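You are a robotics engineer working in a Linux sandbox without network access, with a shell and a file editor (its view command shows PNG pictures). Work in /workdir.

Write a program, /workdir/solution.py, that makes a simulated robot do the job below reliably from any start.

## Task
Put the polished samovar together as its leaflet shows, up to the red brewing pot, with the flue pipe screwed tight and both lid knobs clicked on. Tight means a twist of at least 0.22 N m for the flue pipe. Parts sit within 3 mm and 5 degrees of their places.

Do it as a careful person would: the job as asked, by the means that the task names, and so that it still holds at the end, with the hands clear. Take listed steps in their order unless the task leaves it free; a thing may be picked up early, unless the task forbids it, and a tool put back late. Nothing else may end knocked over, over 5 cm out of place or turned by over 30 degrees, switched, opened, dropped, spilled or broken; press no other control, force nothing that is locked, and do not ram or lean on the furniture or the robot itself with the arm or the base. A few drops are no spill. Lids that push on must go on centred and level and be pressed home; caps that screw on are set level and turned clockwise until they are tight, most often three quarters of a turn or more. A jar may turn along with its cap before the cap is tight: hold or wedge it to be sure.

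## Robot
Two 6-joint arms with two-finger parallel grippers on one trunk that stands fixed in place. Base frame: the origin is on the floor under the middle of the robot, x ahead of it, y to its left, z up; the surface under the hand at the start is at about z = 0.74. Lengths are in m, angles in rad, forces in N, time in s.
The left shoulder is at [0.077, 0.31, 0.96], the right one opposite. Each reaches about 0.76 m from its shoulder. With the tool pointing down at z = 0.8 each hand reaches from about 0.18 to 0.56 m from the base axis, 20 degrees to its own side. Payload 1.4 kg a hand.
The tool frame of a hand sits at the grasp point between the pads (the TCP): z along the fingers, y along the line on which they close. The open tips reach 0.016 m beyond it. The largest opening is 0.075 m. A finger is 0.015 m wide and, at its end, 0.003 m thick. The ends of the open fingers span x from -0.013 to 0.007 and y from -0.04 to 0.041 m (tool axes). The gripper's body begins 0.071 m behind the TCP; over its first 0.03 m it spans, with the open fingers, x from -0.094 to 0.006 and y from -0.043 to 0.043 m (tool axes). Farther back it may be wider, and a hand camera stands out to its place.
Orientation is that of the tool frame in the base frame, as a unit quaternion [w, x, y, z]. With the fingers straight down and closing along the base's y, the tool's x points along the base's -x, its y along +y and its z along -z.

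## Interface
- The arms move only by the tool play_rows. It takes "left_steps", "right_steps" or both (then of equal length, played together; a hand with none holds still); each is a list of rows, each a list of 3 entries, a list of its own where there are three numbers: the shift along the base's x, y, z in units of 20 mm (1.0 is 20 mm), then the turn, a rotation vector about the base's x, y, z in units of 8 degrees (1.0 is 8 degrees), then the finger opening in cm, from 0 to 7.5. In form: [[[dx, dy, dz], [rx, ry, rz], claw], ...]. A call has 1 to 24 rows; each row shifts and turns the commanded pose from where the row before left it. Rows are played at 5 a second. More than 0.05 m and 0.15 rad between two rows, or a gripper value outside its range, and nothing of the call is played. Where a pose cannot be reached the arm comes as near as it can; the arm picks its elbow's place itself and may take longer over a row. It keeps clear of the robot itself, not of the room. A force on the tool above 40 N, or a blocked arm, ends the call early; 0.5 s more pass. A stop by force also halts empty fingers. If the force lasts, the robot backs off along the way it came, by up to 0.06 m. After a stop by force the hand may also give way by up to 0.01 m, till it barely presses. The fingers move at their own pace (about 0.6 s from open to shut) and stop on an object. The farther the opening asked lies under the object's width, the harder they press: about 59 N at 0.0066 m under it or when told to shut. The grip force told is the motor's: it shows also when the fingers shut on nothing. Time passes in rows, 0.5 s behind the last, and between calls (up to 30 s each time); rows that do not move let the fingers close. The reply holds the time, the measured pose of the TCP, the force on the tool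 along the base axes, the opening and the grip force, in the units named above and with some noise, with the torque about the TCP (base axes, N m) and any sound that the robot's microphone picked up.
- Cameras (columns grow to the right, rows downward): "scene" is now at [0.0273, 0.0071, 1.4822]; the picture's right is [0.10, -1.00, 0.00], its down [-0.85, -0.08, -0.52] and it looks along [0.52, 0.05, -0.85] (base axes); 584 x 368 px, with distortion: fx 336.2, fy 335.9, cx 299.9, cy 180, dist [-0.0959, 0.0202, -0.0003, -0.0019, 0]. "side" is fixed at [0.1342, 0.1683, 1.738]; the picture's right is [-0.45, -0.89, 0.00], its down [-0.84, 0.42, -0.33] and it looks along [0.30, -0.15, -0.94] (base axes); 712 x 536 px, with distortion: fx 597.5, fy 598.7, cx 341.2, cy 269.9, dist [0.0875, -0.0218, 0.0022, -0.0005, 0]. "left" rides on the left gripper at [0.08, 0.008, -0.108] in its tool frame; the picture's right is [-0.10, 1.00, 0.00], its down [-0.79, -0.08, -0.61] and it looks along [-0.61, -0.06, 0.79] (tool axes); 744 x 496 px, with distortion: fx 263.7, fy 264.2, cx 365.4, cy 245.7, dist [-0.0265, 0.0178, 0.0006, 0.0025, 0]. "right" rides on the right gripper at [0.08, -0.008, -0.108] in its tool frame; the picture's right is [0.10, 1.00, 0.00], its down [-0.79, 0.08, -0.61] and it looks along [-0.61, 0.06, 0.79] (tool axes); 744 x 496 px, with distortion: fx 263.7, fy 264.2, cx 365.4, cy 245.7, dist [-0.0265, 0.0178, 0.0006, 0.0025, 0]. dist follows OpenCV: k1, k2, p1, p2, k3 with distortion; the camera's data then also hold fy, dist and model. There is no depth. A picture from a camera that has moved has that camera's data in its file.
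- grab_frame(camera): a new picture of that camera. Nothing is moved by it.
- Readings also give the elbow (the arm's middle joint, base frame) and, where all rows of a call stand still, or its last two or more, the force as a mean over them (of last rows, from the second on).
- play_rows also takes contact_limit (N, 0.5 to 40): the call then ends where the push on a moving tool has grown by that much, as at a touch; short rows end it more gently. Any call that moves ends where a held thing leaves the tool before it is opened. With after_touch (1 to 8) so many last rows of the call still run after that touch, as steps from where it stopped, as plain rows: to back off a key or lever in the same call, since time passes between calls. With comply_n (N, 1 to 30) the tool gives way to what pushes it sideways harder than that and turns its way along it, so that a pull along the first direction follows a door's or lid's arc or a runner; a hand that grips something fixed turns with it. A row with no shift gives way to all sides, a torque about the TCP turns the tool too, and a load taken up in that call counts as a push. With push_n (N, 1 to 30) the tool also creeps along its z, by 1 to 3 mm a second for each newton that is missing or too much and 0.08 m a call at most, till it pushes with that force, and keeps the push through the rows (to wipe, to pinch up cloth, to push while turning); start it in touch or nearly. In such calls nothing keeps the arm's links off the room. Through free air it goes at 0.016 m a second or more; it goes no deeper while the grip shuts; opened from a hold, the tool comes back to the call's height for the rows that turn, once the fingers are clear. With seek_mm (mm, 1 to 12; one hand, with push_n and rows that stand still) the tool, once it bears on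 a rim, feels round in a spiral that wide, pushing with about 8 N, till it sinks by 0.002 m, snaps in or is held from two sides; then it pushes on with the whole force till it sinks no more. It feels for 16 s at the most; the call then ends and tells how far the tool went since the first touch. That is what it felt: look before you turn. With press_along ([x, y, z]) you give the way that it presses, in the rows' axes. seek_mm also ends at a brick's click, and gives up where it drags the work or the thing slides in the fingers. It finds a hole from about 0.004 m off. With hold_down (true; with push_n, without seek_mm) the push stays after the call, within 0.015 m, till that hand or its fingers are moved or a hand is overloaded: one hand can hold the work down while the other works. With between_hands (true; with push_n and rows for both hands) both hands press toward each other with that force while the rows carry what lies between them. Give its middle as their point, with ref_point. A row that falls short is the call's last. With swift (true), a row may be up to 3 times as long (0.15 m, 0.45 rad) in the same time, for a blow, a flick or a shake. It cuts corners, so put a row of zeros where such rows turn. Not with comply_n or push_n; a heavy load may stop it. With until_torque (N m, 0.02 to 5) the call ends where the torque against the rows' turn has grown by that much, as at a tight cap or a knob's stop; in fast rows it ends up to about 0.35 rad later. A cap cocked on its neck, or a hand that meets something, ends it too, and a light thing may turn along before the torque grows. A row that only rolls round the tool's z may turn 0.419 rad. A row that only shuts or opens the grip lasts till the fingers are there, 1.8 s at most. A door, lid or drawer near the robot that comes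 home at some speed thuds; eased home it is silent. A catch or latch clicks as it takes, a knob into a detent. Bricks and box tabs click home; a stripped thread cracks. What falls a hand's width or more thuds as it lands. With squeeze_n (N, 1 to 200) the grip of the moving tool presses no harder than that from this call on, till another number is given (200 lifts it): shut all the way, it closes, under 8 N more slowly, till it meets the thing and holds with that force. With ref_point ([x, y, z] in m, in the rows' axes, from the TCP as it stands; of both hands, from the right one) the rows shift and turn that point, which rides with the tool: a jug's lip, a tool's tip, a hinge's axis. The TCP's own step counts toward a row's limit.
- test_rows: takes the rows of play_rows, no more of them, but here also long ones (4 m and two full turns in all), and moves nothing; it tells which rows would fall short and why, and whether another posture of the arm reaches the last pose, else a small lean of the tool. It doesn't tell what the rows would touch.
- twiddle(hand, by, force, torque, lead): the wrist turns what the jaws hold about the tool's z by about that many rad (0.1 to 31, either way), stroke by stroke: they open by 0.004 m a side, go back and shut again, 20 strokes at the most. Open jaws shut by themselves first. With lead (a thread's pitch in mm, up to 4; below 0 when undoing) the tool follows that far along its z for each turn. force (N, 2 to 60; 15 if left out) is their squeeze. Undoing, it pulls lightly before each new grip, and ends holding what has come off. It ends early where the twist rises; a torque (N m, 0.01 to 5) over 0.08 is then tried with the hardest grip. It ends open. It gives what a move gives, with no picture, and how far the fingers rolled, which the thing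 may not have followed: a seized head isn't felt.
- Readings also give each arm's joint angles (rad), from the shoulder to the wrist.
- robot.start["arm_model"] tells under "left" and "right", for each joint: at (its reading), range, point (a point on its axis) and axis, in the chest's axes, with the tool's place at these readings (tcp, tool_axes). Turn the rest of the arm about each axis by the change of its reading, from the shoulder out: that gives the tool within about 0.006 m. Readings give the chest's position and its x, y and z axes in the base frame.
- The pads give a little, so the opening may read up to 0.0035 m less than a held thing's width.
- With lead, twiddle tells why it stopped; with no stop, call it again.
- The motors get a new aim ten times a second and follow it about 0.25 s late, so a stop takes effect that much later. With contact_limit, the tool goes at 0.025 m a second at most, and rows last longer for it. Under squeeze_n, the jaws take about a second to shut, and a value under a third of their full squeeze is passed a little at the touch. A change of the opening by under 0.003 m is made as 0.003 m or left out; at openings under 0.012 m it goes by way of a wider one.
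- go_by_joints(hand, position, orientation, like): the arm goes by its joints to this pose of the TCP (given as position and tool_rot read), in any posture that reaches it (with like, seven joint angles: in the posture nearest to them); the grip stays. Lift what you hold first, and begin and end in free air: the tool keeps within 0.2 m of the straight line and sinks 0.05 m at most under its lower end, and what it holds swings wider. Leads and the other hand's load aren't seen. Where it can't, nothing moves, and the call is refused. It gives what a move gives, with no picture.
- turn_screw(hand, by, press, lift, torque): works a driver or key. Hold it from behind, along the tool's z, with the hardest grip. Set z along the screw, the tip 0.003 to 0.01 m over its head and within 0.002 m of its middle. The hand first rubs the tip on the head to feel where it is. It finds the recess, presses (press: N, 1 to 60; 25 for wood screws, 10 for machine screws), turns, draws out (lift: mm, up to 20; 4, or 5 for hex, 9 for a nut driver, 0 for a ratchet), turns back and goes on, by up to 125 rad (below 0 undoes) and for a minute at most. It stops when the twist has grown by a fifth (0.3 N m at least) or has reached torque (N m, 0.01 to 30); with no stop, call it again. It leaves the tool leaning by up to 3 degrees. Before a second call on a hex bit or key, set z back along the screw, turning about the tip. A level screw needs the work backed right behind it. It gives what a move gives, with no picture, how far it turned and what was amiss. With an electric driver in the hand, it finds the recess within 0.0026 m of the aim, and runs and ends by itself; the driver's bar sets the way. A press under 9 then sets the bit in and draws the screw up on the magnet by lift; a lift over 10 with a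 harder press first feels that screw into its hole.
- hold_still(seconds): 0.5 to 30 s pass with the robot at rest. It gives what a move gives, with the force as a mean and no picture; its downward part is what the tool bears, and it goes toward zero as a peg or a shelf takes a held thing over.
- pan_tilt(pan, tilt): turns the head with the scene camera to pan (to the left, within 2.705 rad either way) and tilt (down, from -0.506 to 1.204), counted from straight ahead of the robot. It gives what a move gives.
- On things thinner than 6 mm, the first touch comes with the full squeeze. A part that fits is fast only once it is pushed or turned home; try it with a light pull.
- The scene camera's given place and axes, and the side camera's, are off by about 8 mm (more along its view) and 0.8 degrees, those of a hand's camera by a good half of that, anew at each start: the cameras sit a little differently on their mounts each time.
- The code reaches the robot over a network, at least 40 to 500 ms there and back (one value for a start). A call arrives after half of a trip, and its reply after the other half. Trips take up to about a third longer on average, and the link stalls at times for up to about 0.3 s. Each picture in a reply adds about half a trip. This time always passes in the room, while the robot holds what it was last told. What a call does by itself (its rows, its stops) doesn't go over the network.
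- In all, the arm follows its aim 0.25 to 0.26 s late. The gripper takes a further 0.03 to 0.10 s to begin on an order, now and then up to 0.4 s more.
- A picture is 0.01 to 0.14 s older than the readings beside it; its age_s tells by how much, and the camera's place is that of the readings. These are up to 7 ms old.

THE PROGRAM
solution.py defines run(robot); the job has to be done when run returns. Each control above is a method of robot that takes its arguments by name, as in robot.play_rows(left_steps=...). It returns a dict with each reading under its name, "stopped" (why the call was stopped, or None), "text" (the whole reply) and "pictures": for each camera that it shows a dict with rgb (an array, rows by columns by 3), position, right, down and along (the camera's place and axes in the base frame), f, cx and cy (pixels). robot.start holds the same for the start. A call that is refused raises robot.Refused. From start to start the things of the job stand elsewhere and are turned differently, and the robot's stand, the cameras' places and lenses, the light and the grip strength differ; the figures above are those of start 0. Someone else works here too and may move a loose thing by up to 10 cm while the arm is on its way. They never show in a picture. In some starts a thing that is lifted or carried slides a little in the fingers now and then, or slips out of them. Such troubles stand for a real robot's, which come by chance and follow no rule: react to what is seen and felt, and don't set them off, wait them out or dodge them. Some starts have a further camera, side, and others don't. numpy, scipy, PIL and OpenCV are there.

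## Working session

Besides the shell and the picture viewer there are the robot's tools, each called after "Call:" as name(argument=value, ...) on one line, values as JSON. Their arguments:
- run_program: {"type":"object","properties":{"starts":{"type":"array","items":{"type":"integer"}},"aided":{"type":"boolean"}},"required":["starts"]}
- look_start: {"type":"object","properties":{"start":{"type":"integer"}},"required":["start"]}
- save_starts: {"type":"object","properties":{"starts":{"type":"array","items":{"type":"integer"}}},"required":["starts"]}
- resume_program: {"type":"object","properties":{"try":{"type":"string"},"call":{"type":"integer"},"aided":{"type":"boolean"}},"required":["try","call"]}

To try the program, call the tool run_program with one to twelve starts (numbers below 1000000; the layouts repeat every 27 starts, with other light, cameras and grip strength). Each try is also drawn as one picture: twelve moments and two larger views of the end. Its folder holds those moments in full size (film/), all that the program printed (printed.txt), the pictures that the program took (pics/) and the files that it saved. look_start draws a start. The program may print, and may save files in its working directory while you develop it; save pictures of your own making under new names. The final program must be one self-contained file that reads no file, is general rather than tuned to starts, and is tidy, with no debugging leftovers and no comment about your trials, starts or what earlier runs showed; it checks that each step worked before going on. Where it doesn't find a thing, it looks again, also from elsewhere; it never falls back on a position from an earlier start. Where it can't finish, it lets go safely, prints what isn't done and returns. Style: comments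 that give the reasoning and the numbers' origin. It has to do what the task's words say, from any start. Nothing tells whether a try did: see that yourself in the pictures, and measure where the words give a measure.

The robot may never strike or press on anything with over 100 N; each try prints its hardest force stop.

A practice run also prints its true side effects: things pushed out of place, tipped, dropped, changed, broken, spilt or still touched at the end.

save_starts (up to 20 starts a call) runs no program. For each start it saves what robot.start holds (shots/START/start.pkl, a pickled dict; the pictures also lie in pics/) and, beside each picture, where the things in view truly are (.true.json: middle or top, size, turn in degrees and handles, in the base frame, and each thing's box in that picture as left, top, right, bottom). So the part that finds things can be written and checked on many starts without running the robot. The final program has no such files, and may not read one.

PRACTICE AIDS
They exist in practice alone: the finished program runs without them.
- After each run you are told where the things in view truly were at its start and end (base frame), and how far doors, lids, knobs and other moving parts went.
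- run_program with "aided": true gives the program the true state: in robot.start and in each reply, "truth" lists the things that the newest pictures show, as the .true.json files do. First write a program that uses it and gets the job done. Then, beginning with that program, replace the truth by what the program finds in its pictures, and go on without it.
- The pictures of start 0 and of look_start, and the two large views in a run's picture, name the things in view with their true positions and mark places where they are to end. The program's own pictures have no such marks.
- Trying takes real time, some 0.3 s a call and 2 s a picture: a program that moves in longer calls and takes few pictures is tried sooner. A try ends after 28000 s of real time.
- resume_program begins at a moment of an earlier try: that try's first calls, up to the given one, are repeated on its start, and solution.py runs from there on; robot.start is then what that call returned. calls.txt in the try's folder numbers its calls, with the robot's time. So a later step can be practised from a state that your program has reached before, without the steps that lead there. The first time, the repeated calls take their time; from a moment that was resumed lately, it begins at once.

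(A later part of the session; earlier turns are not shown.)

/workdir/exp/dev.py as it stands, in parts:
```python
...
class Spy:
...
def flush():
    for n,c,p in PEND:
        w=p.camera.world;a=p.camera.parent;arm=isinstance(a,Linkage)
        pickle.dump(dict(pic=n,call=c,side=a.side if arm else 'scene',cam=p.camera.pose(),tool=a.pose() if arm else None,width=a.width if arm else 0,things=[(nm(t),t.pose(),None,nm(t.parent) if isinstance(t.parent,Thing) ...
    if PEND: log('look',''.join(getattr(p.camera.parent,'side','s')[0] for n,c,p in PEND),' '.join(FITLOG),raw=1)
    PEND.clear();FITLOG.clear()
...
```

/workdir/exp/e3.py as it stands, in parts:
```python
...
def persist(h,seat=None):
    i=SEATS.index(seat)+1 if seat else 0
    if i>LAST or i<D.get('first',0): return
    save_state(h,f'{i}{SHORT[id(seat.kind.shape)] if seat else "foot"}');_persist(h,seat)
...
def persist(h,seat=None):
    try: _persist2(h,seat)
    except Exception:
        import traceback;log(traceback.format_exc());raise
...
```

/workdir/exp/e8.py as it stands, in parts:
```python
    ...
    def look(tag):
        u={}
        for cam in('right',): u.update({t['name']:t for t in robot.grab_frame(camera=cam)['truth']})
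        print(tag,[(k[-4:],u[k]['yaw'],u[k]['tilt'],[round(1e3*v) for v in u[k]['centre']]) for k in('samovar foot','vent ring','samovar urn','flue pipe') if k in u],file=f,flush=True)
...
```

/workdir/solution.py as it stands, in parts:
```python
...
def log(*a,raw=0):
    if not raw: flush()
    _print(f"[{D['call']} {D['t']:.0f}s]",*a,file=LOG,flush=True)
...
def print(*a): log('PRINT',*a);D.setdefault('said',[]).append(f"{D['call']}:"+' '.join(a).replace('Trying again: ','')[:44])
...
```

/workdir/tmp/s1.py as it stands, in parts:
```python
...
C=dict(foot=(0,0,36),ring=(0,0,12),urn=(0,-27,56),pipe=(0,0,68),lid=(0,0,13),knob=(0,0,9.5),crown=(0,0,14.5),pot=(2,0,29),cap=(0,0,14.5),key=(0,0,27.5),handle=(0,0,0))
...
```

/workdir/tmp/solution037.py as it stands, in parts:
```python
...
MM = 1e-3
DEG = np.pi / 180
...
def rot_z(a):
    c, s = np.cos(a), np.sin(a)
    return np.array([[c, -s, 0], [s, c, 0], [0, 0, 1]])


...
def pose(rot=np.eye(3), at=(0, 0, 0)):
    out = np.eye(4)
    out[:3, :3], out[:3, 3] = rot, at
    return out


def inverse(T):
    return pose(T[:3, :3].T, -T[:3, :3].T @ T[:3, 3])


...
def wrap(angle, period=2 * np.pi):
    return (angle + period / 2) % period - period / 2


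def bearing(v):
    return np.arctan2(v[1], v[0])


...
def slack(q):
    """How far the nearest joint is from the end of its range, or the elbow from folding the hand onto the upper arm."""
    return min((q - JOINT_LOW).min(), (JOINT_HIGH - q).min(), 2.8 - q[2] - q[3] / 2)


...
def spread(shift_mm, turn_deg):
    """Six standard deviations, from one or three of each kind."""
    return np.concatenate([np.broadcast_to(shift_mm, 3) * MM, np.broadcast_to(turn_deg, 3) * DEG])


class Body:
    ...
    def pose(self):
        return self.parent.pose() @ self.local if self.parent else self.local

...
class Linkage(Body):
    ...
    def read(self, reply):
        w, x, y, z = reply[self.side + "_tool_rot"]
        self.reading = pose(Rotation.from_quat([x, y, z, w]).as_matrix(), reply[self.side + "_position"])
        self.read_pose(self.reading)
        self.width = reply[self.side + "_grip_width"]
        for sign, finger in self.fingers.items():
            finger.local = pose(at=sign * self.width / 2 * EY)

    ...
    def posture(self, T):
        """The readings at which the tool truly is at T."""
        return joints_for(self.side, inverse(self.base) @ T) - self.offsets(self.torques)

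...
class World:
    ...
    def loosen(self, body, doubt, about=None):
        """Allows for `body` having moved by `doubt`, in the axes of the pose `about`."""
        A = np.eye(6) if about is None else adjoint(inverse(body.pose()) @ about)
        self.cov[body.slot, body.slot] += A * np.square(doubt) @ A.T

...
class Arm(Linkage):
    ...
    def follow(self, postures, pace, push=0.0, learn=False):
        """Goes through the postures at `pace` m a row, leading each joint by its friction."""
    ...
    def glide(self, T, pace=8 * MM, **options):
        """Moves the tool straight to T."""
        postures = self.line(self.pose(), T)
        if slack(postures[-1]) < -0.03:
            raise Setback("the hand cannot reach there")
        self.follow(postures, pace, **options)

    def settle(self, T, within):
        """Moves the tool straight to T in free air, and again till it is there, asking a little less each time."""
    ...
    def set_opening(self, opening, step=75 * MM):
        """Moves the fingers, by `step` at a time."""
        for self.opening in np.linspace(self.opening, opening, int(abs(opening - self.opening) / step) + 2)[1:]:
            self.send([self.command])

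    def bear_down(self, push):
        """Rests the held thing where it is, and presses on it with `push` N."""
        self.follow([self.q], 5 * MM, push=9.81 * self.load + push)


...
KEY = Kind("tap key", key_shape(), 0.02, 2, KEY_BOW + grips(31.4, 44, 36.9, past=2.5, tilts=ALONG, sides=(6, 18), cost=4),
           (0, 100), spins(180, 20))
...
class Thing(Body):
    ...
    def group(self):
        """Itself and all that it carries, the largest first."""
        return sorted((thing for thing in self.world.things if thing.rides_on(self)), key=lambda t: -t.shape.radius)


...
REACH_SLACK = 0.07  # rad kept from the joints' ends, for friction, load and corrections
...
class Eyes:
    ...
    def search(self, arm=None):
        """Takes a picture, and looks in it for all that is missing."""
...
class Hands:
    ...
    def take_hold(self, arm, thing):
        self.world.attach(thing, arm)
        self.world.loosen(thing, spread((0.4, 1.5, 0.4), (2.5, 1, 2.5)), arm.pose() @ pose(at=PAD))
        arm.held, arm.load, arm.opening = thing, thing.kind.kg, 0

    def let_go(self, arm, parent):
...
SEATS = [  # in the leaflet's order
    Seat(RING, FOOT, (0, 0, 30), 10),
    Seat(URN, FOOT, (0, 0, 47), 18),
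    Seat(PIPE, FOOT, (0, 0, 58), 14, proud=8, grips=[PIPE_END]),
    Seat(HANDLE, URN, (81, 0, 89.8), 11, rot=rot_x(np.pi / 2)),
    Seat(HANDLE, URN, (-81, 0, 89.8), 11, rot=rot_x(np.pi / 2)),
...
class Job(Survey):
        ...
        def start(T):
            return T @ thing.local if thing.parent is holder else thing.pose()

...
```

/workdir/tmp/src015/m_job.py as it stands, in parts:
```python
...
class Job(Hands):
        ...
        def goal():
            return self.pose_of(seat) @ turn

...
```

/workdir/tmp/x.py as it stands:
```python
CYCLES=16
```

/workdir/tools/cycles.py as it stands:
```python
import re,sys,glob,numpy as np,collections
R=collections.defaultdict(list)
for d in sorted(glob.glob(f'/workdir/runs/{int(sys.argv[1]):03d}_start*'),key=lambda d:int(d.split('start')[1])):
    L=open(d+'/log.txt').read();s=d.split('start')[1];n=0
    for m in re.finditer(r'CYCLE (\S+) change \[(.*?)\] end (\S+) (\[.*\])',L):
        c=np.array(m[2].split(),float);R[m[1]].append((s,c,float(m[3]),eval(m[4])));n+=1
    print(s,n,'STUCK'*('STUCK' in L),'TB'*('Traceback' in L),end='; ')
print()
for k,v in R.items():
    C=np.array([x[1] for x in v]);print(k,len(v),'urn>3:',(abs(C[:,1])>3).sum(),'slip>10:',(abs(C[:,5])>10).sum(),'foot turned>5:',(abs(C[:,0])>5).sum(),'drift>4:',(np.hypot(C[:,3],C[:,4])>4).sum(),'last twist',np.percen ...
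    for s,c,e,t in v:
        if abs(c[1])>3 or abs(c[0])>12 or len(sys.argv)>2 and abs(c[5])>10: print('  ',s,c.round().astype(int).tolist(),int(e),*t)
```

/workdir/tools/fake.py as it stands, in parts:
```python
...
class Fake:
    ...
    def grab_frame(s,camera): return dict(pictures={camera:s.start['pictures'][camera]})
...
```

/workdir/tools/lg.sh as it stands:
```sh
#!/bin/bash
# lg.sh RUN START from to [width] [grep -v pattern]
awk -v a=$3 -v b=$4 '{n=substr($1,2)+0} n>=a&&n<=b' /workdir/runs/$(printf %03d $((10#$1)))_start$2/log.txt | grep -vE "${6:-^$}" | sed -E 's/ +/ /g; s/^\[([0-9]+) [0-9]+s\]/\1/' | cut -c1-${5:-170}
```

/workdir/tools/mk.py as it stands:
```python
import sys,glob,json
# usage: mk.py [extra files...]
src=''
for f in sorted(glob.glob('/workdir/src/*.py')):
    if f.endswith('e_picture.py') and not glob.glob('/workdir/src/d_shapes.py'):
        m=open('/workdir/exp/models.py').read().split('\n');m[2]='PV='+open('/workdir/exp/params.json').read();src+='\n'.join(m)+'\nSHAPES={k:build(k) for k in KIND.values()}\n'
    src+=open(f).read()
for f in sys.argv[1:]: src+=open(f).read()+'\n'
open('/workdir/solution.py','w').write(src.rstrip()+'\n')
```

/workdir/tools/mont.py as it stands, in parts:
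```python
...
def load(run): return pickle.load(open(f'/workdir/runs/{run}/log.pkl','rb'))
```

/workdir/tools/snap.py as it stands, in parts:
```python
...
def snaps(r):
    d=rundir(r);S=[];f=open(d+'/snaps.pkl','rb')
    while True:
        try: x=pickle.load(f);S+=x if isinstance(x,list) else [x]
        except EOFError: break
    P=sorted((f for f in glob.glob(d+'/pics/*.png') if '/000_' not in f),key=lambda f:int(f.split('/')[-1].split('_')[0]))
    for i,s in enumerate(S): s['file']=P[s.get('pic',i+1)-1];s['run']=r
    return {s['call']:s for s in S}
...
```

```bash
cd /workdir && cp tmp/solution037.py solution.py; export OMP_NUM_THREADS=1; python tools/cycles.py 42 | cut -c1-200; python - <<'E'
import re,glob,numpy as np,collections
for d in sorted(glob.glob('runs/042_start*')):
    L=open(d+'/log.txt').read();out=[]
    for m in re.finditer(r'CYCLE (\S+) change \[(.*?)\] end (\S+) (\[.*\])\n.*WIDTHS (.*)',L):
        c=np.array(m[2].split(),float);out.append('%s%s:%d'%(m[1][1],m[5].split()[0],round(c[5])))
    print(d[14:],*out)
    if 'Traceback' in L: print('   ',L.strip().split('\n')[-1][:150])
E
```

```text
4 16  ; 6 6 STUCK ; 78 1  TB; 97 6 STUCK ; 101 15 STUCK ; 105 0  TB; 108 6  TB; 110 9 STUCK ; 113 16  ; 115 16  ; 116 16  ; 124 15 STUCK ; 
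fine 63 urn>3: 4 slip>10: 14 foot turned>5: 2 drift>4: 0 last twist [47. 48. 53. 62. 65.]
   4 [-4, 8, -54, -1, 1, -26] -1 4 9 13 4 3 9 6 5 8 10 13 9 8 10 5 4 12 15 27 35 38 49
   97 [-8, 54, -51, -1, 2, -18] 0 7 1 5 4 7 1 3 6 13 11 31 6 5 7 8 12 14 25 36 47
   116 [-7, 11, -51, -2, 3, -39] 1 4 7 8 7 11 1 5 5 8 6 11 8 6 8 9 7 8 4 8 6 18 21 36 45 49
   124 [-3, 22, -80, 0, -1, -22] 1 6 8 7 6 6 8 2 1 2 10 9 6 8 6 5 7 11 4 9 9 6 15 23 24 37 43 52
flat 59 urn>3: 4 slip>10: 5 foot turned>5: 2 drift>4: 1 last twist [47.  48.  54.  62.2 74. ]
   6 [-6, 8, -107, 0, 1, -36] -28 6 5 5 10 11 6 2 6 7 6 5 11 8 13 13 15 20 10 9 9 9 8 9 8 9 7 10 6 4 10 6 9 11 15 24 37 40 57
   108 [-5, 4, -56, 1, 0, -64] 2 6 8 9 6 11 6 4 5 6 8 13 9 9 15 5 7 6 10 6 10 11 5 5 8 11 3 9 18 18 30 45 56
   113 [-5, 4, -47, 1, -2, -17] 0 6 9 4 9 9 13 10 11 19 23 31 9 11 11 18 33 35 48
   113 [-8, 10, -61, 4, 7, -31] -3 3 4 4 6 4 4 6 8 7 8 9 15 14 34 43 15 12 12 9 9 12 19 18 34 41 64
101 i10:3 l6:-2 i12:-11 l6:-2 i10:1 l6:0 i6:1 l6:-1 i12:-10 l6:-2 i10:-6 l6:-2 i10:2 l6:-1 i10:33
105
    <run_path>.Setback: stopped in row 2 (left hand): the held thing left the tool; the commanded pose is now the measured one
108 i11:-16 l4:-1 i11:-1 l4:-1 i11:-9 l8:-64
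    <run_path>.Setback: stopped in row 1 (left hand): the held thing left the tool; the commanded pose is now the measured one
110 i10:2 l5:-1 i11:-10 l5:-1 i11:4 l5:-1 i5:-1 l5:0 i13:26
113 i5:0 l6:-17 i15:-1 l5:-31 i10:-7 l6:0 i13:0 l6:0 i12:-10 l6:-2 i13:-2 l5:0 i10:0 l5:-1 i10:4 l5:-1
115 i13:-15 l5:-1 i13:-9 l5:0 i6:-4 l5:0 i13:-3 l5:0 i5:-2 l5:-2 i10:-6 l5:-3 i13:-11 l5:0 i10:2 l6:-2
116 i7:-39 l5:-1 i5:-1 l5:0 i5:-3 l5:0 i11:-10 l5:-1 i5:-2 l5:-1 i9:-6 l5:-1 i11:-8 l5:0 i11:-13 l5:-1
124 i10:-22 l6:-1 i6:-1 l6:-1 i13:4 l6:-1 i6:-1 l6:0 i6:-2 l6:-1 i13:-14 l6:-2 i10:4 l6:-2 i6:-2
4 i8:-26 l6:-2 i11:-2 l6:0 i9:1 l6:0 i11:-13 l6:-2 i9:0 l6:0 i13:-3 l6:-2 i9:-5 l6:0 i9:-6 l6:-1
6 i8:1 l5:0 i10:-9 l5:-69 i10:0 l5:-36
78 i9:3
    <run_path>.Setback: stopped in row 4 (left hand): the held thing left the tool; the commanded pose is now the measured one
97 i11:-18 l7:1 i11:-9 l7:-1 i11:0 l7:2
```

```bash
cd /workdir
cat tools/turns.py; grep -h "heard" runs/04[12]_start*/log.txt | sed 's/.*TEXT//' | sort | uniq -c
cat > exp/e11.py <<'E'
# experiment: the twist against the true angle, with and without the urn
def screw_tight(self,arm,goal,under):
    pipe=arm.held;S=dict(last=None,total=0)
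    def rolled(T,angle):
        axis=pose(at=goal()[:3,3]);return axis@pose(rot_z(angle))@inverse(axis)@T
    def truth():
        self.robot.grab_frame(camera=self.busy[-1].side);u={t['name']:t for t in D['truth']};a=u['flue pipe']['yaw']-u['samovar foot']['yaw']
        if S['last'] is not None: S['total']-=wrap(a-S['last'],360)
        S['last']=a;return S['total'],u['samovar foot']['yaw'],u['samovar urn']['yaw'],u['flue pipe']['centre'][2]
    truth();high=0
    for _ in range(30):
        T=arm.pose();n=0;guess=S['total']
        while slack(arm.posture(T:=rolled(T,-(step:=0.06 if guess>1035 else 0.3))))>REACH_SLACK:
            T[2,3]=arm.pose()[2,3];arm.glide(T,push=28 if high else 7);tw=arm.reply[arm.side+'_moment'][2];n+=1;guess+=step/DEG
            high+=tw>.2
            if guess>1000 or n%6==0: t=truth();guess=t[0];log('RAMP',*t,tw,arm.width*1e3)
            if tw>.95 or high>16: arm.bear_down(2);log('RAMPEND',*truth());flush();raise RuntimeError('experiment over')
        truth();self.let_go(arm,under);back=[arm.pose()]
        while slack(arm.posture(T:=rolled(back[-1],0.15)))>REACH_SLACK: back.append(T)
        arm.follow([arm.posture(T) for T in back],10*MM)
        self.world.loosen(under,spread((1,1,0),(0,0,1)));self.eyes.look(self.busy,pipe,under.group()[0])
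        turn=bearing(back[-1][:,0])-bearing(arm.grip.tools[0][:,0])
        arm.settle(pose(rot_z(turn),np.r_[goal()[:2,3],pipe.pose()[2,3]])@arm.grip.tools[0],within=1*MM)
        arm.set_opening(0);self.take_hold(arm,pipe)
Hands.screw_tight=screw_tight
def run(robot):
    bare=robot.start['left_position'][0]*1e4%2<1 if BARE is None else BARE
    robot=Spy(robot)
    try:
        h=Job(robot);log('BARE',bare)
        for seat in [None,*SEATS[2*bare:3]]: h.persist(seat)
    except Exception:
        import traceback;log(traceback.format_exc())
    raise RuntimeError('over')
E
echo "BARE=None" > tmp/x.py; python - <<'E'
import pickle
for s in (1,2,4,5,8,9,11,12,13,14,16,20,22):
    d=pickle.load(open(f'/workdir/shots/{s}/start.pkl','rb'));print(s,d['left_position'][0]*1e4%2<1,end='; ')
E
python tools/mk.py exp/dev.py exp/e3.py exp/e11.py tmp/x.py
```

```text
import pickle,numpy as np,sys,glob,re
for d in sorted(sum((glob.glob(f'/workdir/runs/{int(r):03d}_start*') for r in sys.argv[1:]),[])):
    L=open(d+'/log.txt').read();e=re.search(r'\[(\d+) \d+s\] === STATE 4hand',L)
    if not e: continue
    a=int(re.findall(r'\[(\d+) \d+s\] +bear 3',L[:e.start()])[-1]);f=open(d+'/snaps.pkl','rb');Y=[]
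    while 1:
        try: x=pickle.load(f)
        except EOFError: break
        u={t['name']:t for t in x['truth']}
        if x['call']>int(e[1])+1: break
        if 'flue pipe' not in u: continue
        y=u['flue pipe']['yaw']-u['samovar foot']['yaw']
        if x['call']<a: Y=[y]
        elif abs(y-Y[-1])>1: Y.append(y)
    s=(-np.diff(Y)+20)%360-20
    print(d.split('start')[1],s.astype(int).tolist(),int(s.sum()),'end rel',int(Y[-1]%360))
      1  heard: thud
1 False; 2 False; 4 False; 5 False; 8 True; 9 False; 11 False; 12 False; 13 True; 14 False; 16 True; 20 False; 22 True; 
```

Call:
run_program(starts=[8,13,16,2,5,11], aided=true)

```text
start 8: the program crashed; ended at 538 s after 326 calls; force stops 0; side effects: sv flue is still touched; picture: runs/043_start8/film.png
truly, at the start (base frame, m): samovar foot middle [0.487, 0.033, 0.776], turned -98.0 degrees; vent ring middle [0.321, 0.168, 0.752], turned -15.0 degrees; samovar urn middle [0.513, 0.348, 0.796], turned 21.0 degrees; tap key middle [0.511, -0.319, 0.767], turned -130.0 degrees; samovar handle middle [0.591, -0.179, 0.757], turned -66.0 degrees; samovar handle middle [0.615, -0.234, 0.757], turned -66.0 degrees; samovar lid middle [0.44, -0.115, 0.753], turned -90.0 degrees; samovar crown middle [0.302, -0.162, 0.754], turned -135.0 degrees; red brewing pot middle [0.297, -0.299, 0.769], turned 170.0 degrees; brewing pot lid middle [0.442, -0.279, 0.754], turned 53.0 degrees; flue pipe middle [0.321, 0.307, 0.757], turned -67.0 degrees; lid knob middle [0.556, 0.192, 0.749], turned -125.0 degrees; lid knob middle [0.466, 0.158, 0.749], turned -24.0 degrees; polishing holder middle [0.591, -0.179, 0.753], turned -66.0 degrees
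truly, at the end (base frame, m): samovar foot middle [0.344, 0.033, 0.776], turned -102.0 degrees; vent ring middle [0.321, 0.168, 0.752], turned -15.0 degrees; samovar urn middle [0.513, 0.348, 0.796], turned 21.0 degrees; tap key middle [0.511, -0.319, 0.767], turned -130.0 degrees; samovar handle middle [0.591, -0.179, 0.757], turned -66.0 degrees; samovar handle middle [0.615, -0.234, 0.757], turned -66.0 degrees; samovar lid middle [0.44, -0.115, 0.753], turned -90.0 degrees; samovar crown middle [0.302, -0.162, 0.754], turned -135.0 degrees; red brewing pot middle [0.297, -0.299, 0.769], turned 170.0 degrees; brewing pot lid middle [0.442, -0.279, 0.754], turned 53.0 degrees; flue pipe middle [0.344, 0.033, 0.866], turned -116.0 degrees; lid knob middle [0.556, 0.192, 0.749], turned -125.0 degrees; lid knob middle [0.466, 0.158, 0.749], turned -24.0 degrees; polishing holder middle [0.591, -0.179, 0.753], turned -66.0 degrees; samovar leaflet middle [0.789, 0.021, 0.873], turned -95.0 degrees
Traceback (most recent call last):
  File "solution.py", line 2774, in run
    raise RuntimeError('over')
RuntimeError: over

start 13: the program crashed; ended at 571 s after 420 calls; force stops 0; side effects: sv flue is still touched; picture: runs/043_start13/film.png
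truly, at the start (base frame, m): samovar foot middle [0.455, 0.041, 0.776], turned -31.0 degrees; vent ring middle [0.334, 0.179, 0.752], turned -144.0 degrees; samovar urn middle [0.524, 0.298, 0.796], turned -60.0 degrees; tap key middle [0.656, -0.108, 0.767], turned 102.0 degrees; samovar handle middle [0.577, -0.226, 0.757], turned -86.0 degrees; samovar handle middle [0.581, -0.286, 0.757], turned -86.0 degrees; samovar lid middle [0.413, -0.167, 0.753], turned -103.0 degrees; samovar crown middle [0.364, -0.35, 0.754], turned -13.0 degrees; red brewing pot middle [0.589, -0.382, 0.769], turned -7.0 degrees; brewing pot lid middle [0.62, -0.048, 0.754], turned -85.0 degrees; flue pipe middle [0.619, 0.063, 0.757], turned -19.0 degrees; lid knob middle [0.309, -0.206, 0.749], turned 11.0 degrees; lid knob middle [0.34, 0.07, 0.749], turned 147.0 degrees; polishing holder middle [0.576, -0.225, 0.753], turned -86.0 degrees
truly, at the end (base frame, m): samovar foot middle [0.345, 0.032, 0.776], turned -42.0 degrees; vent ring middle [0.334, 0.179, 0.752], turned -144.0 degrees; samovar urn middle [0.524, 0.298, 0.796], turned -60.0 degrees; tap key middle [0.656, -0.108, 0.767], turned 102.0 degrees; samovar handle middle [0.577, -0.226, 0.757], turned -86.0 degrees; samovar handle middle [0.581, -0.286, 0.757], turned -86.0 degrees; samovar lid middle [0.413, -0.167, 0.753], turned -103.0 degrees; samovar crown middle [0.364, -0.35, 0.754], turned -13.0 degrees; red brewing pot middle [0.589, -0.382, 0.769], turned -7.0 degrees; brewing pot lid middle [0.62, -0.048, 0.754], turned -85.0 degrees; flue pipe middle [0.345, 0.032, 0.866], turned -120.0 degrees; lid knob middle [0.309, -0.206, 0.749], turned 11.0 degrees; lid knob middle [0.383, 0.302, 0.749], turned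 176.0 degrees; polishing holder middle [0.576, -0.225, 0.753], turned -86.0 degrees
Traceback (most recent call last):
  File "solution.py", line 2774, in run
    raise RuntimeError('over')
RuntimeError: over

start 16: the program crashed; ended at 451 s after 345 calls; force stops 0; side effects: sv flue is still touched; picture: runs/043_start16/film.png
truly, at the start (base frame, m): samovar foot middle [0.449, 0.169, 0.776], turned 51.0 degrees; vent ring middle [0.284, 0.232, 0.752], turned -32.0 degrees; samovar urn middle [0.453, 0.482, 0.796], turned -151.0 degrees; tap key middle [0.532, -0.246, 0.767], turned 180.0 degrees; samovar handle middle [0.555, -0.069, 0.757], turned -90.0 degrees; samovar handle middle [0.555, -0.129, 0.757], turned -90.0 degrees; samovar lid middle [0.435, -0.06, 0.753], turned -90.0 degrees; samovar crown middle [0.29, 0.004, 0.754], turned 148.0 degrees; red brewing pot middle [0.329, -0.202, 0.769], turned 174.0 degrees; brewing pot lid middle [0.477, -0.192, 0.754], turned 21.0 degrees; flue pipe middle [0.602, 0.075, 0.757], turned 90.0 degrees; lid knob middle [0.304, 0.163, 0.749], turned 169.0 degrees; lid knob middle [0.582, 0.181, 0.749], turned 170.0 degrees; polishing holder middle [0.555, -0.068, 0.753], turned -90.0 degrees
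truly, at the end (base frame, m): samovar foot middle [0.347, 0.043, 0.776], turned 19.0 degrees; vent ring middle [0.284, 0.232, 0.752], turned -32.0 degrees; samovar urn middle [0.453, 0.482, 0.796], turned -151.0 degrees; tap key middle [0.532, -0.246, 0.767], turned 180.0 degrees; samovar handle middle [0.555, -0.069, 0.757], turned -90.0 degrees; samovar handle middle [0.555, -0.129, 0.757], turned -90.0 degrees; samovar lid middle [0.435, -0.06, 0.753], turned -90.0 degrees; samovar crown middle [0.279, 0.546, 0.754], turned -122.0 degrees; red brewing pot middle [0.329, -0.202, 0.769], turned 174.0 degrees; brewing pot lid middle [0.477, -0.192, 0.754], turned 21.0 degrees; flue pipe middle [0.348, 0.043, 0.866], turned 149.0 degrees; lid knob middle [0.304, 0.163, 0.749], turned 169.0 degrees; lid knob middle [0.582, 0.181, 0.749], turned 170.0 degrees; polishing holder middle [0.555, -0.068, 0.753], turned -90.0 degrees; samovar leaflet middle [0.776, 0.081, 0.873], turned -95.0 degrees
Traceback (most recent call last):
  File "solution.py", line 2774, in run
    raise RuntimeError('over')
RuntimeError: over

start 2: the program crashed; ended at 748 s after 481 calls; force stops 1, the hardest at 40 N; side effects: sv flue is still touched; picture: runs/043_start2/film.png
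truly, at the start (base frame, m): samovar foot middle [0.458, 0.075, 0.776], turned -159.0 degrees; vent ring middle [0.616, 0.136, 0.752], turned 127.0 degrees; samovar urn middle [0.415, 0.338, 0.796], turned -75.0 degrees; tap key middle [0.666, 0.05, 0.767], turned 163.0 degrees; samovar handle middle [0.628, -0.144, 0.757], turned -97.0 degrees; samovar handle middle [0.62, -0.203, 0.757], turned -97.0 degrees; samovar lid middle [0.494, -0.148, 0.753], turned -92.0 degrees; samovar crown middle [0.311, -0.011, 0.754], turned -118.0 degrees; red brewing pot middle [0.344, -0.146, 0.769], turned -59.0 degrees; brewing pot lid middle [0.41, -0.255, 0.754], turned 90.0 degrees; flue pipe middle [0.626, 0.308, 0.757], turned -10.0 degrees; lid knob middle [0.606, 0.035, 0.749], turned -149.0 degrees; lid knob middle [0.336, 0.179, 0.749], turned -113.0 degrees; polishing holder middle [0.628, -0.143, 0.753], turned -97.0 degrees
truly, at the end (base frame, m): samovar foot middle [0.369, 0.032, 0.776], turned 167.0 degrees; vent ring middle [0.37, 0.032, 0.782], turned 68.0 degrees; samovar urn middle [0.342, 0.025, 0.843], turned -75.0 degrees; tap key middle [0.666, 0.05, 0.767], turned 163.0 degrees; samovar handle middle [0.628, -0.144, 0.757], turned -97.0 degrees; samovar handle middle [0.62, -0.203, 0.757], turned -97.0 degrees; samovar lid middle [0.494, -0.148, 0.753], turned -92.0 degrees; samovar crown middle [0.332, 0.459, 0.754], turned -1.0 degrees; red brewing pot middle [0.344, -0.146, 0.769], turned -59.0 degrees; brewing pot lid middle [0.41, -0.255, 0.754], turned 90.0 degrees; flue pipe middle [0.369, 0.032, 0.866], turned 53.0 degrees; lid knob middle [0.606, 0.035, 0.749], turned -149.0 degrees; lid knob middle [0.336, 0.179, 0.749], turned -113.0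 degrees; polishing holder middle [0.628, -0.143, 0.753], turned -97.0 degrees; samovar leaflet middle [0.807, 0.05, 0.873], turned -90.0 degrees
Traceback (most recent call last):
  File "solution.py", line 2774, in run
    raise RuntimeError('over')
RuntimeError: over

start 5: the program crashed; ended at 562 s after 303 calls; force stops 0; side effects: none; picture: runs/043_start5/film.png
truly, at the start (base frame, m): samovar foot middle [0.52, 0.092, 0.776], turned 119.0 degrees; vent ring middle [0.32, 0.18, 0.752], turned -90.0 degrees; samovar urn middle [0.51, 0.322, 0.796], turned -173.0 degrees; tap key middle [0.296, -0.103, 0.767], turned 49.0 degrees; samovar handle middle [0.575, -0.14, 0.757], turned -73.0 degrees; samovar handle middle [0.593, -0.197, 0.757], turned -73.0 degrees; samovar lid middle [0.401, -0.135, 0.753], turned -85.0 degrees; samovar crown middle [0.288, 0.008, 0.754], turned 120.0 degrees; red brewing pot middle [0.318, -0.274, 0.769], turned -156.0 degrees; brewing pot lid middle [0.498, -0.288, 0.754], turned 102.0 degrees; flue pipe middle [0.355, 0.113, 0.757], turned 168.0 degrees; lid knob middle [0.258, 0.223, 0.749], turned -98.0 degrees; lid knob middle [0.462, -0.034, 0.749], turned 49.0 degrees; polishing holder middle [0.575, -0.139, 0.753], turned -73.0 degrees
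truly, at the end (base frame, m): samovar foot middle [0.343, 0.017, 0.776], turned 79.0 degrees; vent ring middle [0.343, 0.017, 0.782], turned -42.0 degrees; samovar urn middle [0.325, -0.005, 0.843], turned -42.0 degrees; tap key middle [0.296, -0.103, 0.767], turned 49.0 degrees; samovar handle middle [0.575, -0.14, 0.757], turned -73.0 degrees; samovar handle middle [0.593, -0.197, 0.757], turned -73.0 degrees; samovar lid middle [0.401, -0.135, 0.753], turned -85.0 degrees; samovar crown middle [0.376, 0.395, 0.754], turned 180.0 degrees; red brewing pot middle [0.318, -0.274, 0.769], turned -156.0 degrees; brewing pot lid middle [0.498, -0.288, 0.754], turned 102.0 degrees; flue pipe middle [0.835, 0.346, 0.757], turned 179.0 degrees; lid knob middle [0.258, 0.223, 0.749], turned -98.0 degrees; lid knob middle [0.387, 0.298, 0.749], turned 77.0 degrees; paddle beater middle [0.555, 0.55, 0.809], turned -90.0 degrees; beater holder middle [0.555, 0.59, 0.792], turned -90.0 degrees; paddle beater middle [0.555, 0.63, 0.809], turned -90.0 degrees
Traceback (most recent call last):
  File "solution.py", line 2774, in run
    raise RuntimeError('over')
RuntimeError: over

start 11: the program crashed; ended at 718 s after 534 calls; force stops 0; side effects: sv flue is still touched; picture: runs/043_start11/film.png
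truly, at the start (base frame, m): samovar foot middle [0.468, 0.195, 0.776], turned 44.0 degrees; vent ring middle [0.621, 0.105, 0.752], turned -8.0 degrees; samovar urn middle [0.529, 0.435, 0.796], turned -163.0 degrees; tap key middle [0.657, 0.037, 0.767], turned -49.0 degrees; samovar handle middle [0.623, -0.1, 0.757], turned -82.0 degrees; samovar handle middle [0.632, -0.16, 0.757], turned -82.0 degrees; samovar lid middle [0.49, -0.147, 0.753], turned -90.0 degrees; samovar crown middle [0.323, 0.208, 0.754], turned -38.0 degrees; red brewing pot middle [0.366, -0.17, 0.769], turned 88.0 degrees; brewing pot lid middle [0.381, 0.022, 0.754], turned 49.0 degrees; flue pipe middle [0.633, 0.227, 0.757], turned 50.0 degrees; lid knob middle [0.529, 0.083, 0.749], turned 118.0 degrees; lid knob middle [0.32, 0.044, 0.749], turned -41.0 degrees
truly, at the end (base frame, m): samovar foot middle [0.359, 0.068, 0.776], turned -40.0 degrees; vent ring middle [0.359, 0.068, 0.782], turned -33.0 degrees; samovar urn middle [0.34, 0.047, 0.843], turned -40.0 degrees; tap key middle [0.657, 0.037, 0.767], turned -49.0 degrees; samovar handle middle [0.623, -0.1, 0.757], turned -82.0 degrees; samovar handle middle [0.632, -0.16, 0.757], turned -82.0 degrees; samovar lid middle [0.49, -0.147, 0.753], turned -90.0 degrees; samovar crown middle [0.323, 0.208, 0.754], turned -38.0 degrees; red brewing pot middle [0.366, -0.17, 0.769], turned 88.0 degrees; brewing pot lid middle [0.392, 0.297, 0.754], turned 101.0 degrees; flue pipe middle [0.359, 0.068, 0.866], turned -45.0 degrees; lid knob middle [0.529, 0.083, 0.749], turned 118.0 degrees; lid knob middle [0.391, -0.294, 0.749], turned -101.0 degrees; polishing holder middle [0.623, -0.1, 0.753], turned -82.0 degrees
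Traceback (most recent call last):
  File "solution.py", line 2774, in run
    raise RuntimeError('over')
RuntimeError: over
```

```bash
cd /workdir && cp tmp/solution037.py solution.py; for s in 8 13 16 2 11; do echo -n "$s $(grep -h BARE runs/043_start$s/log.txt | cut -d' ' -f3-): "; grep -h "RAMP" runs/043_start$s/log.txt | awk '$4>1060{printf "%d(%d):%d ", $4,$5,$8*100}'; echo; done; grep -h "heard\|STOPPED" runs/043_start*/log.txt | cut -c1-150; sh tools/lg.sh 043 5 215 303 170 "glide\|VIEW\|way " | cut -c1-190 | head -40
```

```text
8 BARE True: 1061(-102):15 1064(-102):14 1067(-102):22 1070(-102):34 1071(-102):27 1071(-102):1 1071(-102):21 1074(-102):31 1077(-102):38 1079(-102):28 1081(-102):43 1081(-102):56 1081(-102):42 1081(-102):43 1081(-102):7 1081(-102):-13 1081(-102):28 1081(-102):56 1081(-102):77 1081(-102):66 1081(-102):53 1081(-102):34 1081(-102):0 0(0):0 0(0):0 
13 BARE True: 1063(-42):22 1066(-42):26 1069(-42):28 1072(-42):30 1075(-42):31 1078(-42):30 1081(-42):50 1081(-42):76 1081(-42):56 1081(-42):51 1081(-42):41 1081(-42):20 1081(-42):8 1081(-42):1 1081(-42):11 1081(-42):40 1081(-42):54 1081(-42):50 1081(-42):32 1081(-42):15 1081(-42):10 1081(-42):3 1081(-42):-12 1081(-42):45 1081(-42):36 1081(-42):0 0(0):0 0(0):0 
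16 BARE True: 1061(21):19 1064(21):23 1067(21):18 1070(21):26 1073(21):31 1073(21):25 1073(21):4 1073(21):6 1073(19):35 1076(19):35 1079(19):34 1079(19):54 1079(19):55 1079(19):30 1079(19):18 1079(19):0 1079(19):19 1079(19):56 1079(19):76 1079(19):96 1079(19):0 0(0):0 0(0):0 
2 BARE False: 1061(-161):4 1065(-161):4 1068(-161):6 1071(-161):12 1074(-161):8 1078(-161):6 1081(-161):12 1084(-161):11 1087(-161):25 1090(-161):31 1093(-161):42 0(0):0 0(0):0 
11 BARE False: 1062(-38):8 1065(-38):4 1069(-38):6 1072(-38):8 1075(-38):-2 1079(-38):9 1081(-39):16 1084(-39):16 1086(-40):28 1089(-40):24 1091(-40):49 1094(-40):56 1096(-40):67 1097(-40):67 1097(-40):56 1097(-40):46 1097(-40):38 1097(-40):6 1097(-40):28 1097(-40):69 1098(-40):81 1100(-40):90 1100(-40):98 1101(-40):0 0(0):0 0(0):0 
[138 237s] STOPPED stopped in row 6 (left hand): the held thing left the tool; the commanded pose is now the measured one
[429 661s] STOPPED stopped in row 1 (left hand): the force on the tool passed its limit at 40 N (the readings are from after the stop); the commanded 
[264 499s] STOPPED stopped in row 10 (right hand): the held thing left the tool; the commanded pose is now the measured one
[264 499s] TEXT heard: thud
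216 opening 0.0 width 4.3 54.0
217 glide l err [-2. 0.4 -5.1] z 775.0 [0.2, -0.7, -6.9] 
218 look l crow76 knob81 | urn q68 d3.2,2.5 [543.8 233.4 775.4] t0.7 true [574. 231.] [773. 888.] t1 y93.0
218 way l 2 [-0.7 0.6 1.3 1.1 0.1 0.6]
220 VIEW urn right d 0.29 el 36 apart [90] cpu 0.1
220 way r 1 [ 1. -0.2 2.1 0.7 0.1 -0.3]
223 look lr pipe79 hold73 lid81 hold74 | foot q77 d0.0,0.0 [341.6 21.3 740.1] t0.1 true [343. 17.] [740. 812.] t0 y79.0 | urn q70 d0.1,0.1 [343.1 22.1 822.8] t0.6 true [3
224 glide l err [ 0. 0.7 -1. ] z 809.0 [3.9, -4.1, -3.7] L 
225 glide l err [ 0.4 0.9 -1.5] z 808.6 [-5.2, 4.5, -6.3] L 
226 glide l err [ 0.5 0.3 -1.1] z 809.0 [-4.3, 2.5, -6.5] L 
228 look lr pipe79 hold72 lid81 hold76 | foot q78 d0.0,0.0 [341.7 21.3 740.1] t0.1 true [343. 17.] [740. 812.] t0 y79.0 | urn q70 d0.0,0.0 [343.5 21.9 809.3] t0.3 true [3
229 glide l err [ 0.6 1.5 -0.3] z 809.8 [1.7, -1.1, -4.1] L 
230 glide l err [-0.4 -0. -0.2] z 809.9 [-3.4, 1.7, -6.2] L 
232 look lr pipe79 hold72 lid81 hold75 | foot q78 d0.0,0.0 [341.6 21.2 740.1] t0.1 true [343. 17.] [740. 812.] t0 y79.0 | urn q70 d0.0,0.0 [342. 21.1 809.8] t0.0 true [32
233 glide l err [ 1.1 -0.2 1.3] z 804.1 [0.9, -0.9, -3.1] 
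234 glide l err [ 0.8 -0.5 -0.7] z 796.4 [0.5, -0.9, -3.0] 
235 glide l err [ 0.5 0.5 -1.2] z 788.2 [1.1, -0.9, -3.3] 
236 glide l err [ 1. -0.5 1.8] z 787.3 [1.4, 0.4, -2.3] 
237 bear 3 z 786.7 [1.8, -1.3, 2.3]
240 opening 30.0 width 30.2 0.0
241 glide l err [ 2.3 -1.5 1.7] z 935.0 [-0.9, 0.0, -1.1] 
243 look lr pipe81 hold73 lid81 hold75 | foot q74 d0.1,0.0 [341.6 21.3 740.1] t0.1 true [343. 17.] [740. 812.] t0 y79.0 | urn q72 d1.3,0.4 [343.1 20.5 787.3] t0.0 true [3
243 SITS urn [ 1.7 0.4 0.2 0. 0. -0.2]
243 SITS urn [ 1.7 0.4 0.2 0. 0. -0.2]
243 === STATE 3pipe cpu 37
244 look s urn62 hold66 foot79 pipe74 hand48 knob83 knob82
244 MOVE pipe right cost 2.2 tilt 70 w 34 from [353.9 117.7] to [395. 215. 740.]
244 way l 1 [ 1.3 -0.1 1.8 1.2 0. 0. ]
246 way r 3 [ 1.3 0.9 1.2 0.9 0.4 -1.7]
249 look r urn54 pipe76 foot80 knob80
250 glide r err [-0.8 -2.1 -1.8] z 794.5 [-0.2, 0.7, -0.7] L 
251 glide r err [-1. -2.1 -1.6] z 794.6 [-1.1, -5.2, 0.1] L 
252 glide r err [ 0.3 0.1 -1.5] z 794.8 [-1.3, -7.3, 0.5] L 
253 look r urn52 foot78 | pipe q76 d0.1,0.0 [420.3 103.3 757.1] t90.2 true [355. 113.] [740. 774.] t90 y168.0
254 glide r err [-0.6 -2.5 -0.8] z 765.0 [-0.3, -3.0, 1.2] L 
255 glide r err [-0. -1.2 -0.8] z 765.1 [-0.3, -1.8, 0.6] L 
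256 glide r err [-0.5 -0.5 -0.9] z 765.0 [-0.9, -3.6, 0.6] L 
260 opening 24.0 width 32.6 53.2
261 glide r err [-0.7 0.5 -2.6] z 794.5 [-0.1, -0.7, -3.0] 
262 look r urn51 foot78 | pipe q82 d2.7,0.5 [420.5 106. 793. ] t89.9 true [355. 116.] [771. 814.] t90 y76.0
```

```bash
cd /workdir && for s in 8 13 16 2 11; do echo -n "$s: "; grep -h "RAMP" runs/043_start$s/log.txt | awk '$4<=1061 && $4>0{printf "%d:%d ", $4,$8*100}'; echo; done;  for s in 8 13 16 11; do echo -n "$s z: "; grep -h "RAMP " runs/043_start$s/log.txt | awk '$4<=1085 {printf "%d:%d ", $4,$7*1000-860}' | tr ' ' '\n' | awk -F: '$2!=l{printf "%s ",$0;l=$2}'; echo; done; sh tools/lg.sh 043 5 262 303 170 "glide\|VIEW\|way " | cut -c1-200 | head -30
```

```text
8: 103:6 292:8 395:8 514:7 615:2 736:7 840:5 959:8 1010:9 1027:8 1044:5 1048:9 1051:6 1054:7 1057:13 1061:15 
13: 119:7 221:10 345:5 448:8 567:6 670:9 789:4 893:4 1012:8 1029:8 1046:8 1050:7 1053:8 1056:12 1060:13 
16: 103:10 291:12 393:5 514:5 618:7 736:8 839:3 958:3 1010:6 1027:8 1044:4 1047:5 1051:8 1054:11 1057:10 1061:19 
2: 103:7 206:11 324:2 426:8 546:9 648:7 768:7 870:9 989:5 1006:7 1023:10 1040:5 1044:4 1048:4 1050:10 1054:7 1057:7 1061:4 
11: 102:10 290:2 392:6 511:7 612:2 734:9 837:8 954:6 1004:9 1021:7 1038:8 1041:4 1045:5 1048:7 1051:9 1055:7 1058:6 
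8 z: 103:10 292:9 514:8 736:7 959:6 
13 z: 119:10 345:9 567:8 789:7 1012:6 
16 z: 103:10 291:9 514:8 736:7 958:6 
11 z: 102:10 290:9 511:8 734:7 1004:6 
262 look r urn51 foot78 | pipe q82 d2.7,0.5 [420.5 106. 793. ] t89.9 true [355. 116.] [771. 814.] t90 y76.0
262 way r 3 [ 1.1 0.8 1.6 -0.4 0.6 0.2]
264 STOPPED stopped in row 10 (right hand): the held thing left the tool; the commanded pose is now the measured one
264 TEXT heard: thud
264 TEXT stopped in row 10 (right hand): the held thing left the tool; the commanded pose is now the measured one
265 PRINT Trying again: stopped in row 10 (right hand): the held thing left the tool; the commanded pose is now the measured one
271 opening 48.0 width 48.0 0.1
272 look s urn70 hold72 foot83 key69 crow74 hand63 hand63 knob83 knob63
272 way r 1 [-1.3 -0.1 1.8 1.2 -0. -0. ]
275 look s urn69 hold76 foot73 pot72 lid75 key67 crow74 hand63 hand63 cap82 knob83 knob62 | FIND pipe [833.2 349.9 757. ]
275 TRUNK [-5.9 3.1 -1.5 -0. 0. 0. ]
275 VIEW pipe left d 0.27 el 24 apart [] cpu 0.1
275 way l 1 [ 0. 1.2 1.1 -0.2 0.1 -1.6]
278 look l | TURN pipe lead 8.7 yaw 89 t90 true [835. 346.] [737. 777.] t90 y179.0
278 VIEW pipe left d 0.33 el 36 apart [61] cpu 0.1
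278 way l 1 [ 0.1 1.2 0.7 0.2 -0.2 1.2]
281 look l | TURN pipe lead 38.9 yaw 89 t91 true [835. 346.] [737. 777.] t90 y179.0
281 PRINT Trying again: no hand can get at the flue pipe
283 opening 30.0 width 30.2 0.2
284 glide l err [ 1.9 1.6 -1.2] z 938.8 [6.9, -0.1, 0.0] 
285 look s urn70 foot73 hold75 pot71 lid75 key63 pipe68 crow73 hand65 hand63 cap82 knob83 knob63
285 PRINT Trying again: no hand can get at the flue pipe
287 opening 30.0 width 30.2 0.1
288 glide l err [ 0.9 1.9 -4.7] z 966.6 [5.0, 0.3, -0.8] 
289 look s urn70 foot73 hold75 pot71 lid75 key62 pipe67 crow74 hand65 hand61 cap82 knob83 knob64
289 PRINT Trying again: no hand can get at the flue pipe
291 opening 30.0 width 30.2 0.1
292 glide l err [3.1 1.7 1.7] z 1001.2 [4.5, 0.5, -0.1] 
293 look s urn70 foot72 hold75 pot71 lid75 key64 pipe66 crow74 hand63 hand63 cap82 knob83 knob64
293 PRINT Trying again: no hand can get at the flue pipe
```

```bash
cd /workdir
python - <<'E'
import re
for s in (8,13,16,2,11):
    L=open(f'/workdir/runs/043_start{s}/log.txt').read().split('\n');i=next(k for k,l in enumerate(L) if 'RAMP' in l)
    print(s,end=': ')
    for l in L[i-12:i]:
        if m:=re.search(r'(glide|bear).* z (\S+) \[.*?, .*?, (.*?)\] ?(\S*)',l): print(m[1][0]+m[2]+'/'+m[3]+'/'+m[4],end=' ')
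    print()
E
python - <<'E'
import pickle
f=open('/workdir/runs/043_start11/snaps.pkl','rb')
while 1:
    try: x=pickle.load(f)
    except EOFError: break
print([t for t in x['truth'] if t['name']=='flue pipe'])
E
grep -h UNDO runs/042_start115/log.txt | head -5 | cut -c1-150;  grep -h UNDO runs/042_start6/log.txt | tail -4 | cut -c1-150; grep -n -A12 "def foot_shape" src/d_shapes.py | head -22
```

```text
8: g816.5/-1.9/L g816.7/-2.5/L g808.6/-1.3/ g805.6/-0.9/ b803.3/1.4/ g802.0/3.3/0.07 g801.8/2.3/0.08 g801.9/2.8/0.05 g801.8/3.9/0.08 g802.6/7.5/0.09 g802.7/7.9/0.06 
13: g801.9/5.8/0.03 g928.7/0.8/L g801.4/2.0/0.05 g801.3/3.5/0.07 g801.3/4.6/0.07 g801.0/2.9/0.06 g801.2/2.9/0.06 g801.2/4.1/0.07 
16: g816.7/-2.1/L g816.4/-1.7/L g809.6/-1.1/ g803.1/-3.0/ b801.8/1.9/ g800.8/5.4/0.12 g800.6/5.4/0.1 g800.8/6.0/0.07 g800.7/7.1/0.08 g800.7/7.1/0.08 g801.0/3.6/0.1 
2: g818.1/-2.2/L g816.9/0.0/L g810.3/-0.2/ g803.8/-0.4/ b802.9/3.7/ g802.1/3.9/0.1 g802.0/3.2/0.09 g801.9/2.2/0.11 g802.0/4.4/0.07 g802.0/2.8/0.08 g802.0/1.9/0.07 
11: g816.8/-3.2/L g817.2/-2.8/L g810.1/-0.2/ g804.9/0.1/ b802.3/-0.6/ g801.4/4.1/0.08 g801.4/4.0/0.06 g801.5/5.2/0.07 g801.5/4.4/0.04 g801.9/5.9/0.08 g802.0/6.3/0.1 
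[{'name': 'flue pipe', 'centre': [0.358, 0.067, 0.866], 'size': [0.034, 0.034, 0.136], 'yaw': -21.0, 'tilt': 0, 'foot_top_z': [0.798, 0.934]}]
[751 1051s] UNDO 8 [ 0.   0.  42.   0.   0.  10.2] [-0.23, -0.03, -0.32, -0.1, -0.08]
[799 1103s] UNDO 8 [ 0.   0.  46.   0.   0.   0.9] [-0.5, -0.29, -0.11, -0.12, -0.1]
[862 1172s] UNDO 8 [ 0.  0. 39.  0.  0. 10.] [-0.2, -0.07, -0.27, -0.06, -0.09]
[907 1221s] UNDO 8 [ 0.   0.  56.   0.   0.   0.6] [-0.38, -0.24, -0.1, -0.08, -0.1]
[968 1287s] UNDO 8 [ 0.   0.  53.   0.   0.  -0.2] [-0.42, -0.29, -0.1, -0.06, -0.08]
[859 1387s] UNDO 8 [39.  -1.  -1.  -1.  -2.   8.9] [-0.23, -0.46, -0.63, -0.35, -0.56]
[877 1416s] UNDO 20 [ 0.   0.   1.   0.   0.  50.7] [-0.39, -0.2, -0.93, -0.28, -0.82]
[895 1446s] UNDO 30 [ 0.   0.   0.   0.   0.  44.5] [-0.32, -0.08, -0.81, -0.22, -0.95]
[914 1479s] UNDO 30 [ 0.   0.   0.   0.   0.  46.3] [-0.21, -0.01, -0.98, -0.02, -0.76]
14:def foot_shape():
15-    plate = [(0, 9), (56, 9), (60, 10.9), (60, 14.8), (42.2, 19.9), (28.3, 26.7), (29, 28.5), (29, 30), (22, 30),
16-             (22, 38.1), (20.1, 40.1), (4.7, 40.1, STEEL), (4.7, 71, STEEL), (3.7, 72, STEEL), (0, 72)]
17-    pad = [(0, 0), (5.8, 0), (8.4, 3), (8.4, 10), (0, 10)]
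18-    return Shape(Lathe(BRASS, plate), *(Lathe(BLACK, pad, 46.2 * rot_z(k * np.pi / 3) @ EX) for k in range(6)))
19-
20-
21-def ring_shape():
22-    return Shape(Lathe(BRASS, [(23.4, 0), (27, 0), (27, 24), (23.4, 24), (22.8, 22), (22.8, 2)]))
23-
24-
25-def urn_shape():
26-    outside = [(6, 7), (28.5, 7), (29.5, 0), (33, 0), (33, 7.6), (48.4, 12.9), (54.7, 21.6), (58.5, 39.7),
```

```bash
cd /workdir && python - <<'E'
import re,glob,numpy as np
for d in sorted(glob.glob('runs/04[12]_start*')):
    L=open(d+'/log.txt').read();C=re.findall(r'CYCLE (\S+) change \[(.*?)\] end (\S+) (\[.*\])',L)
    if 'STUCK' in L:
        U=re.findall(r'UNDO (\d+) \[(.*?)\]',L[L.rfind('CYCLE'):])
        print(d[5:],'ends',*[c[2] for c in C],'| last',np.array(C[-1][1].split(),float).round().astype(int).tolist(),eval(C[-1][3])[-9:],'| undo',[int(float(u[1].split()[2])) for u in U])
E
```

```text
041_start115 ends -1 1 -1 -16 | last [1, -2, -143, 0, 2, 21] [6, 11, 12, 7, 10, 9, 34, 48] | undo [0, 1, 0, 3]
041_start4 ends -3 -1 -2 -1 -6 -2 -1 -3 -3 -17 | last [-26, 18, -74, 1, -11, -46] [11, 9, 7, 8, 10, 9, 37, 35, 49] | undo [1, 0, 0, 0]
041_start6 ends 1 -6 0 1 3 1 1 2 -11 | last [1, -3, -71, 1, 1, 17] [4, 8, 22, 57] | undo [1, 0, 0, 0]
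041_start97 ends -23 | last [-4, 17, -92, -2, -2, -29] [7, 9, 6, 9, 9, 9, 21, 31, 54] | undo [0, 0, 0, 0]
042_start101 ends -2 -1 -2 -2 -1 1 -1 -1 -1 -2 -2 -2 1 -3 -29 | last [-1, -2, -69, 0, 0, 33] [6, 8, 7, 10, 12, 20, 26, 31, 63] | undo [0, 0, 0, 0]
042_start110 ends -2 -2 0 0 -1 0 -2 -1 -25 | last [0, 0, -67, -1, 0, 26] [6, 7, 10, 11, 11, 23, 22, 39, 53] | undo [1, 0, -1, 0]
042_start124 ends 1 1 -1 1 0 -1 0 2 1 0 0 0 -2 -1 2 | last [-2, 0, -29, 1, 1, -2] [3, 8, 4, 6, 8, 14, 24, 35, 55] | undo [-22, 0, 0, 0]
042_start6 ends 4 2 5 0 4 -28 | last [-6, 8, -107, 0, 1, -36] [10, 6, 9, 11, 15, 24, 37, 40, 57] | undo [-1, 1, 0, 0]
042_start97 ends 0 3 1 -4 2 -10 | last [2, -3, -68, 1, 0, 2] [6, 2, 13, 22, 29, 43, 30, 15, 54] | undo [1, 0, 0, 0]
```

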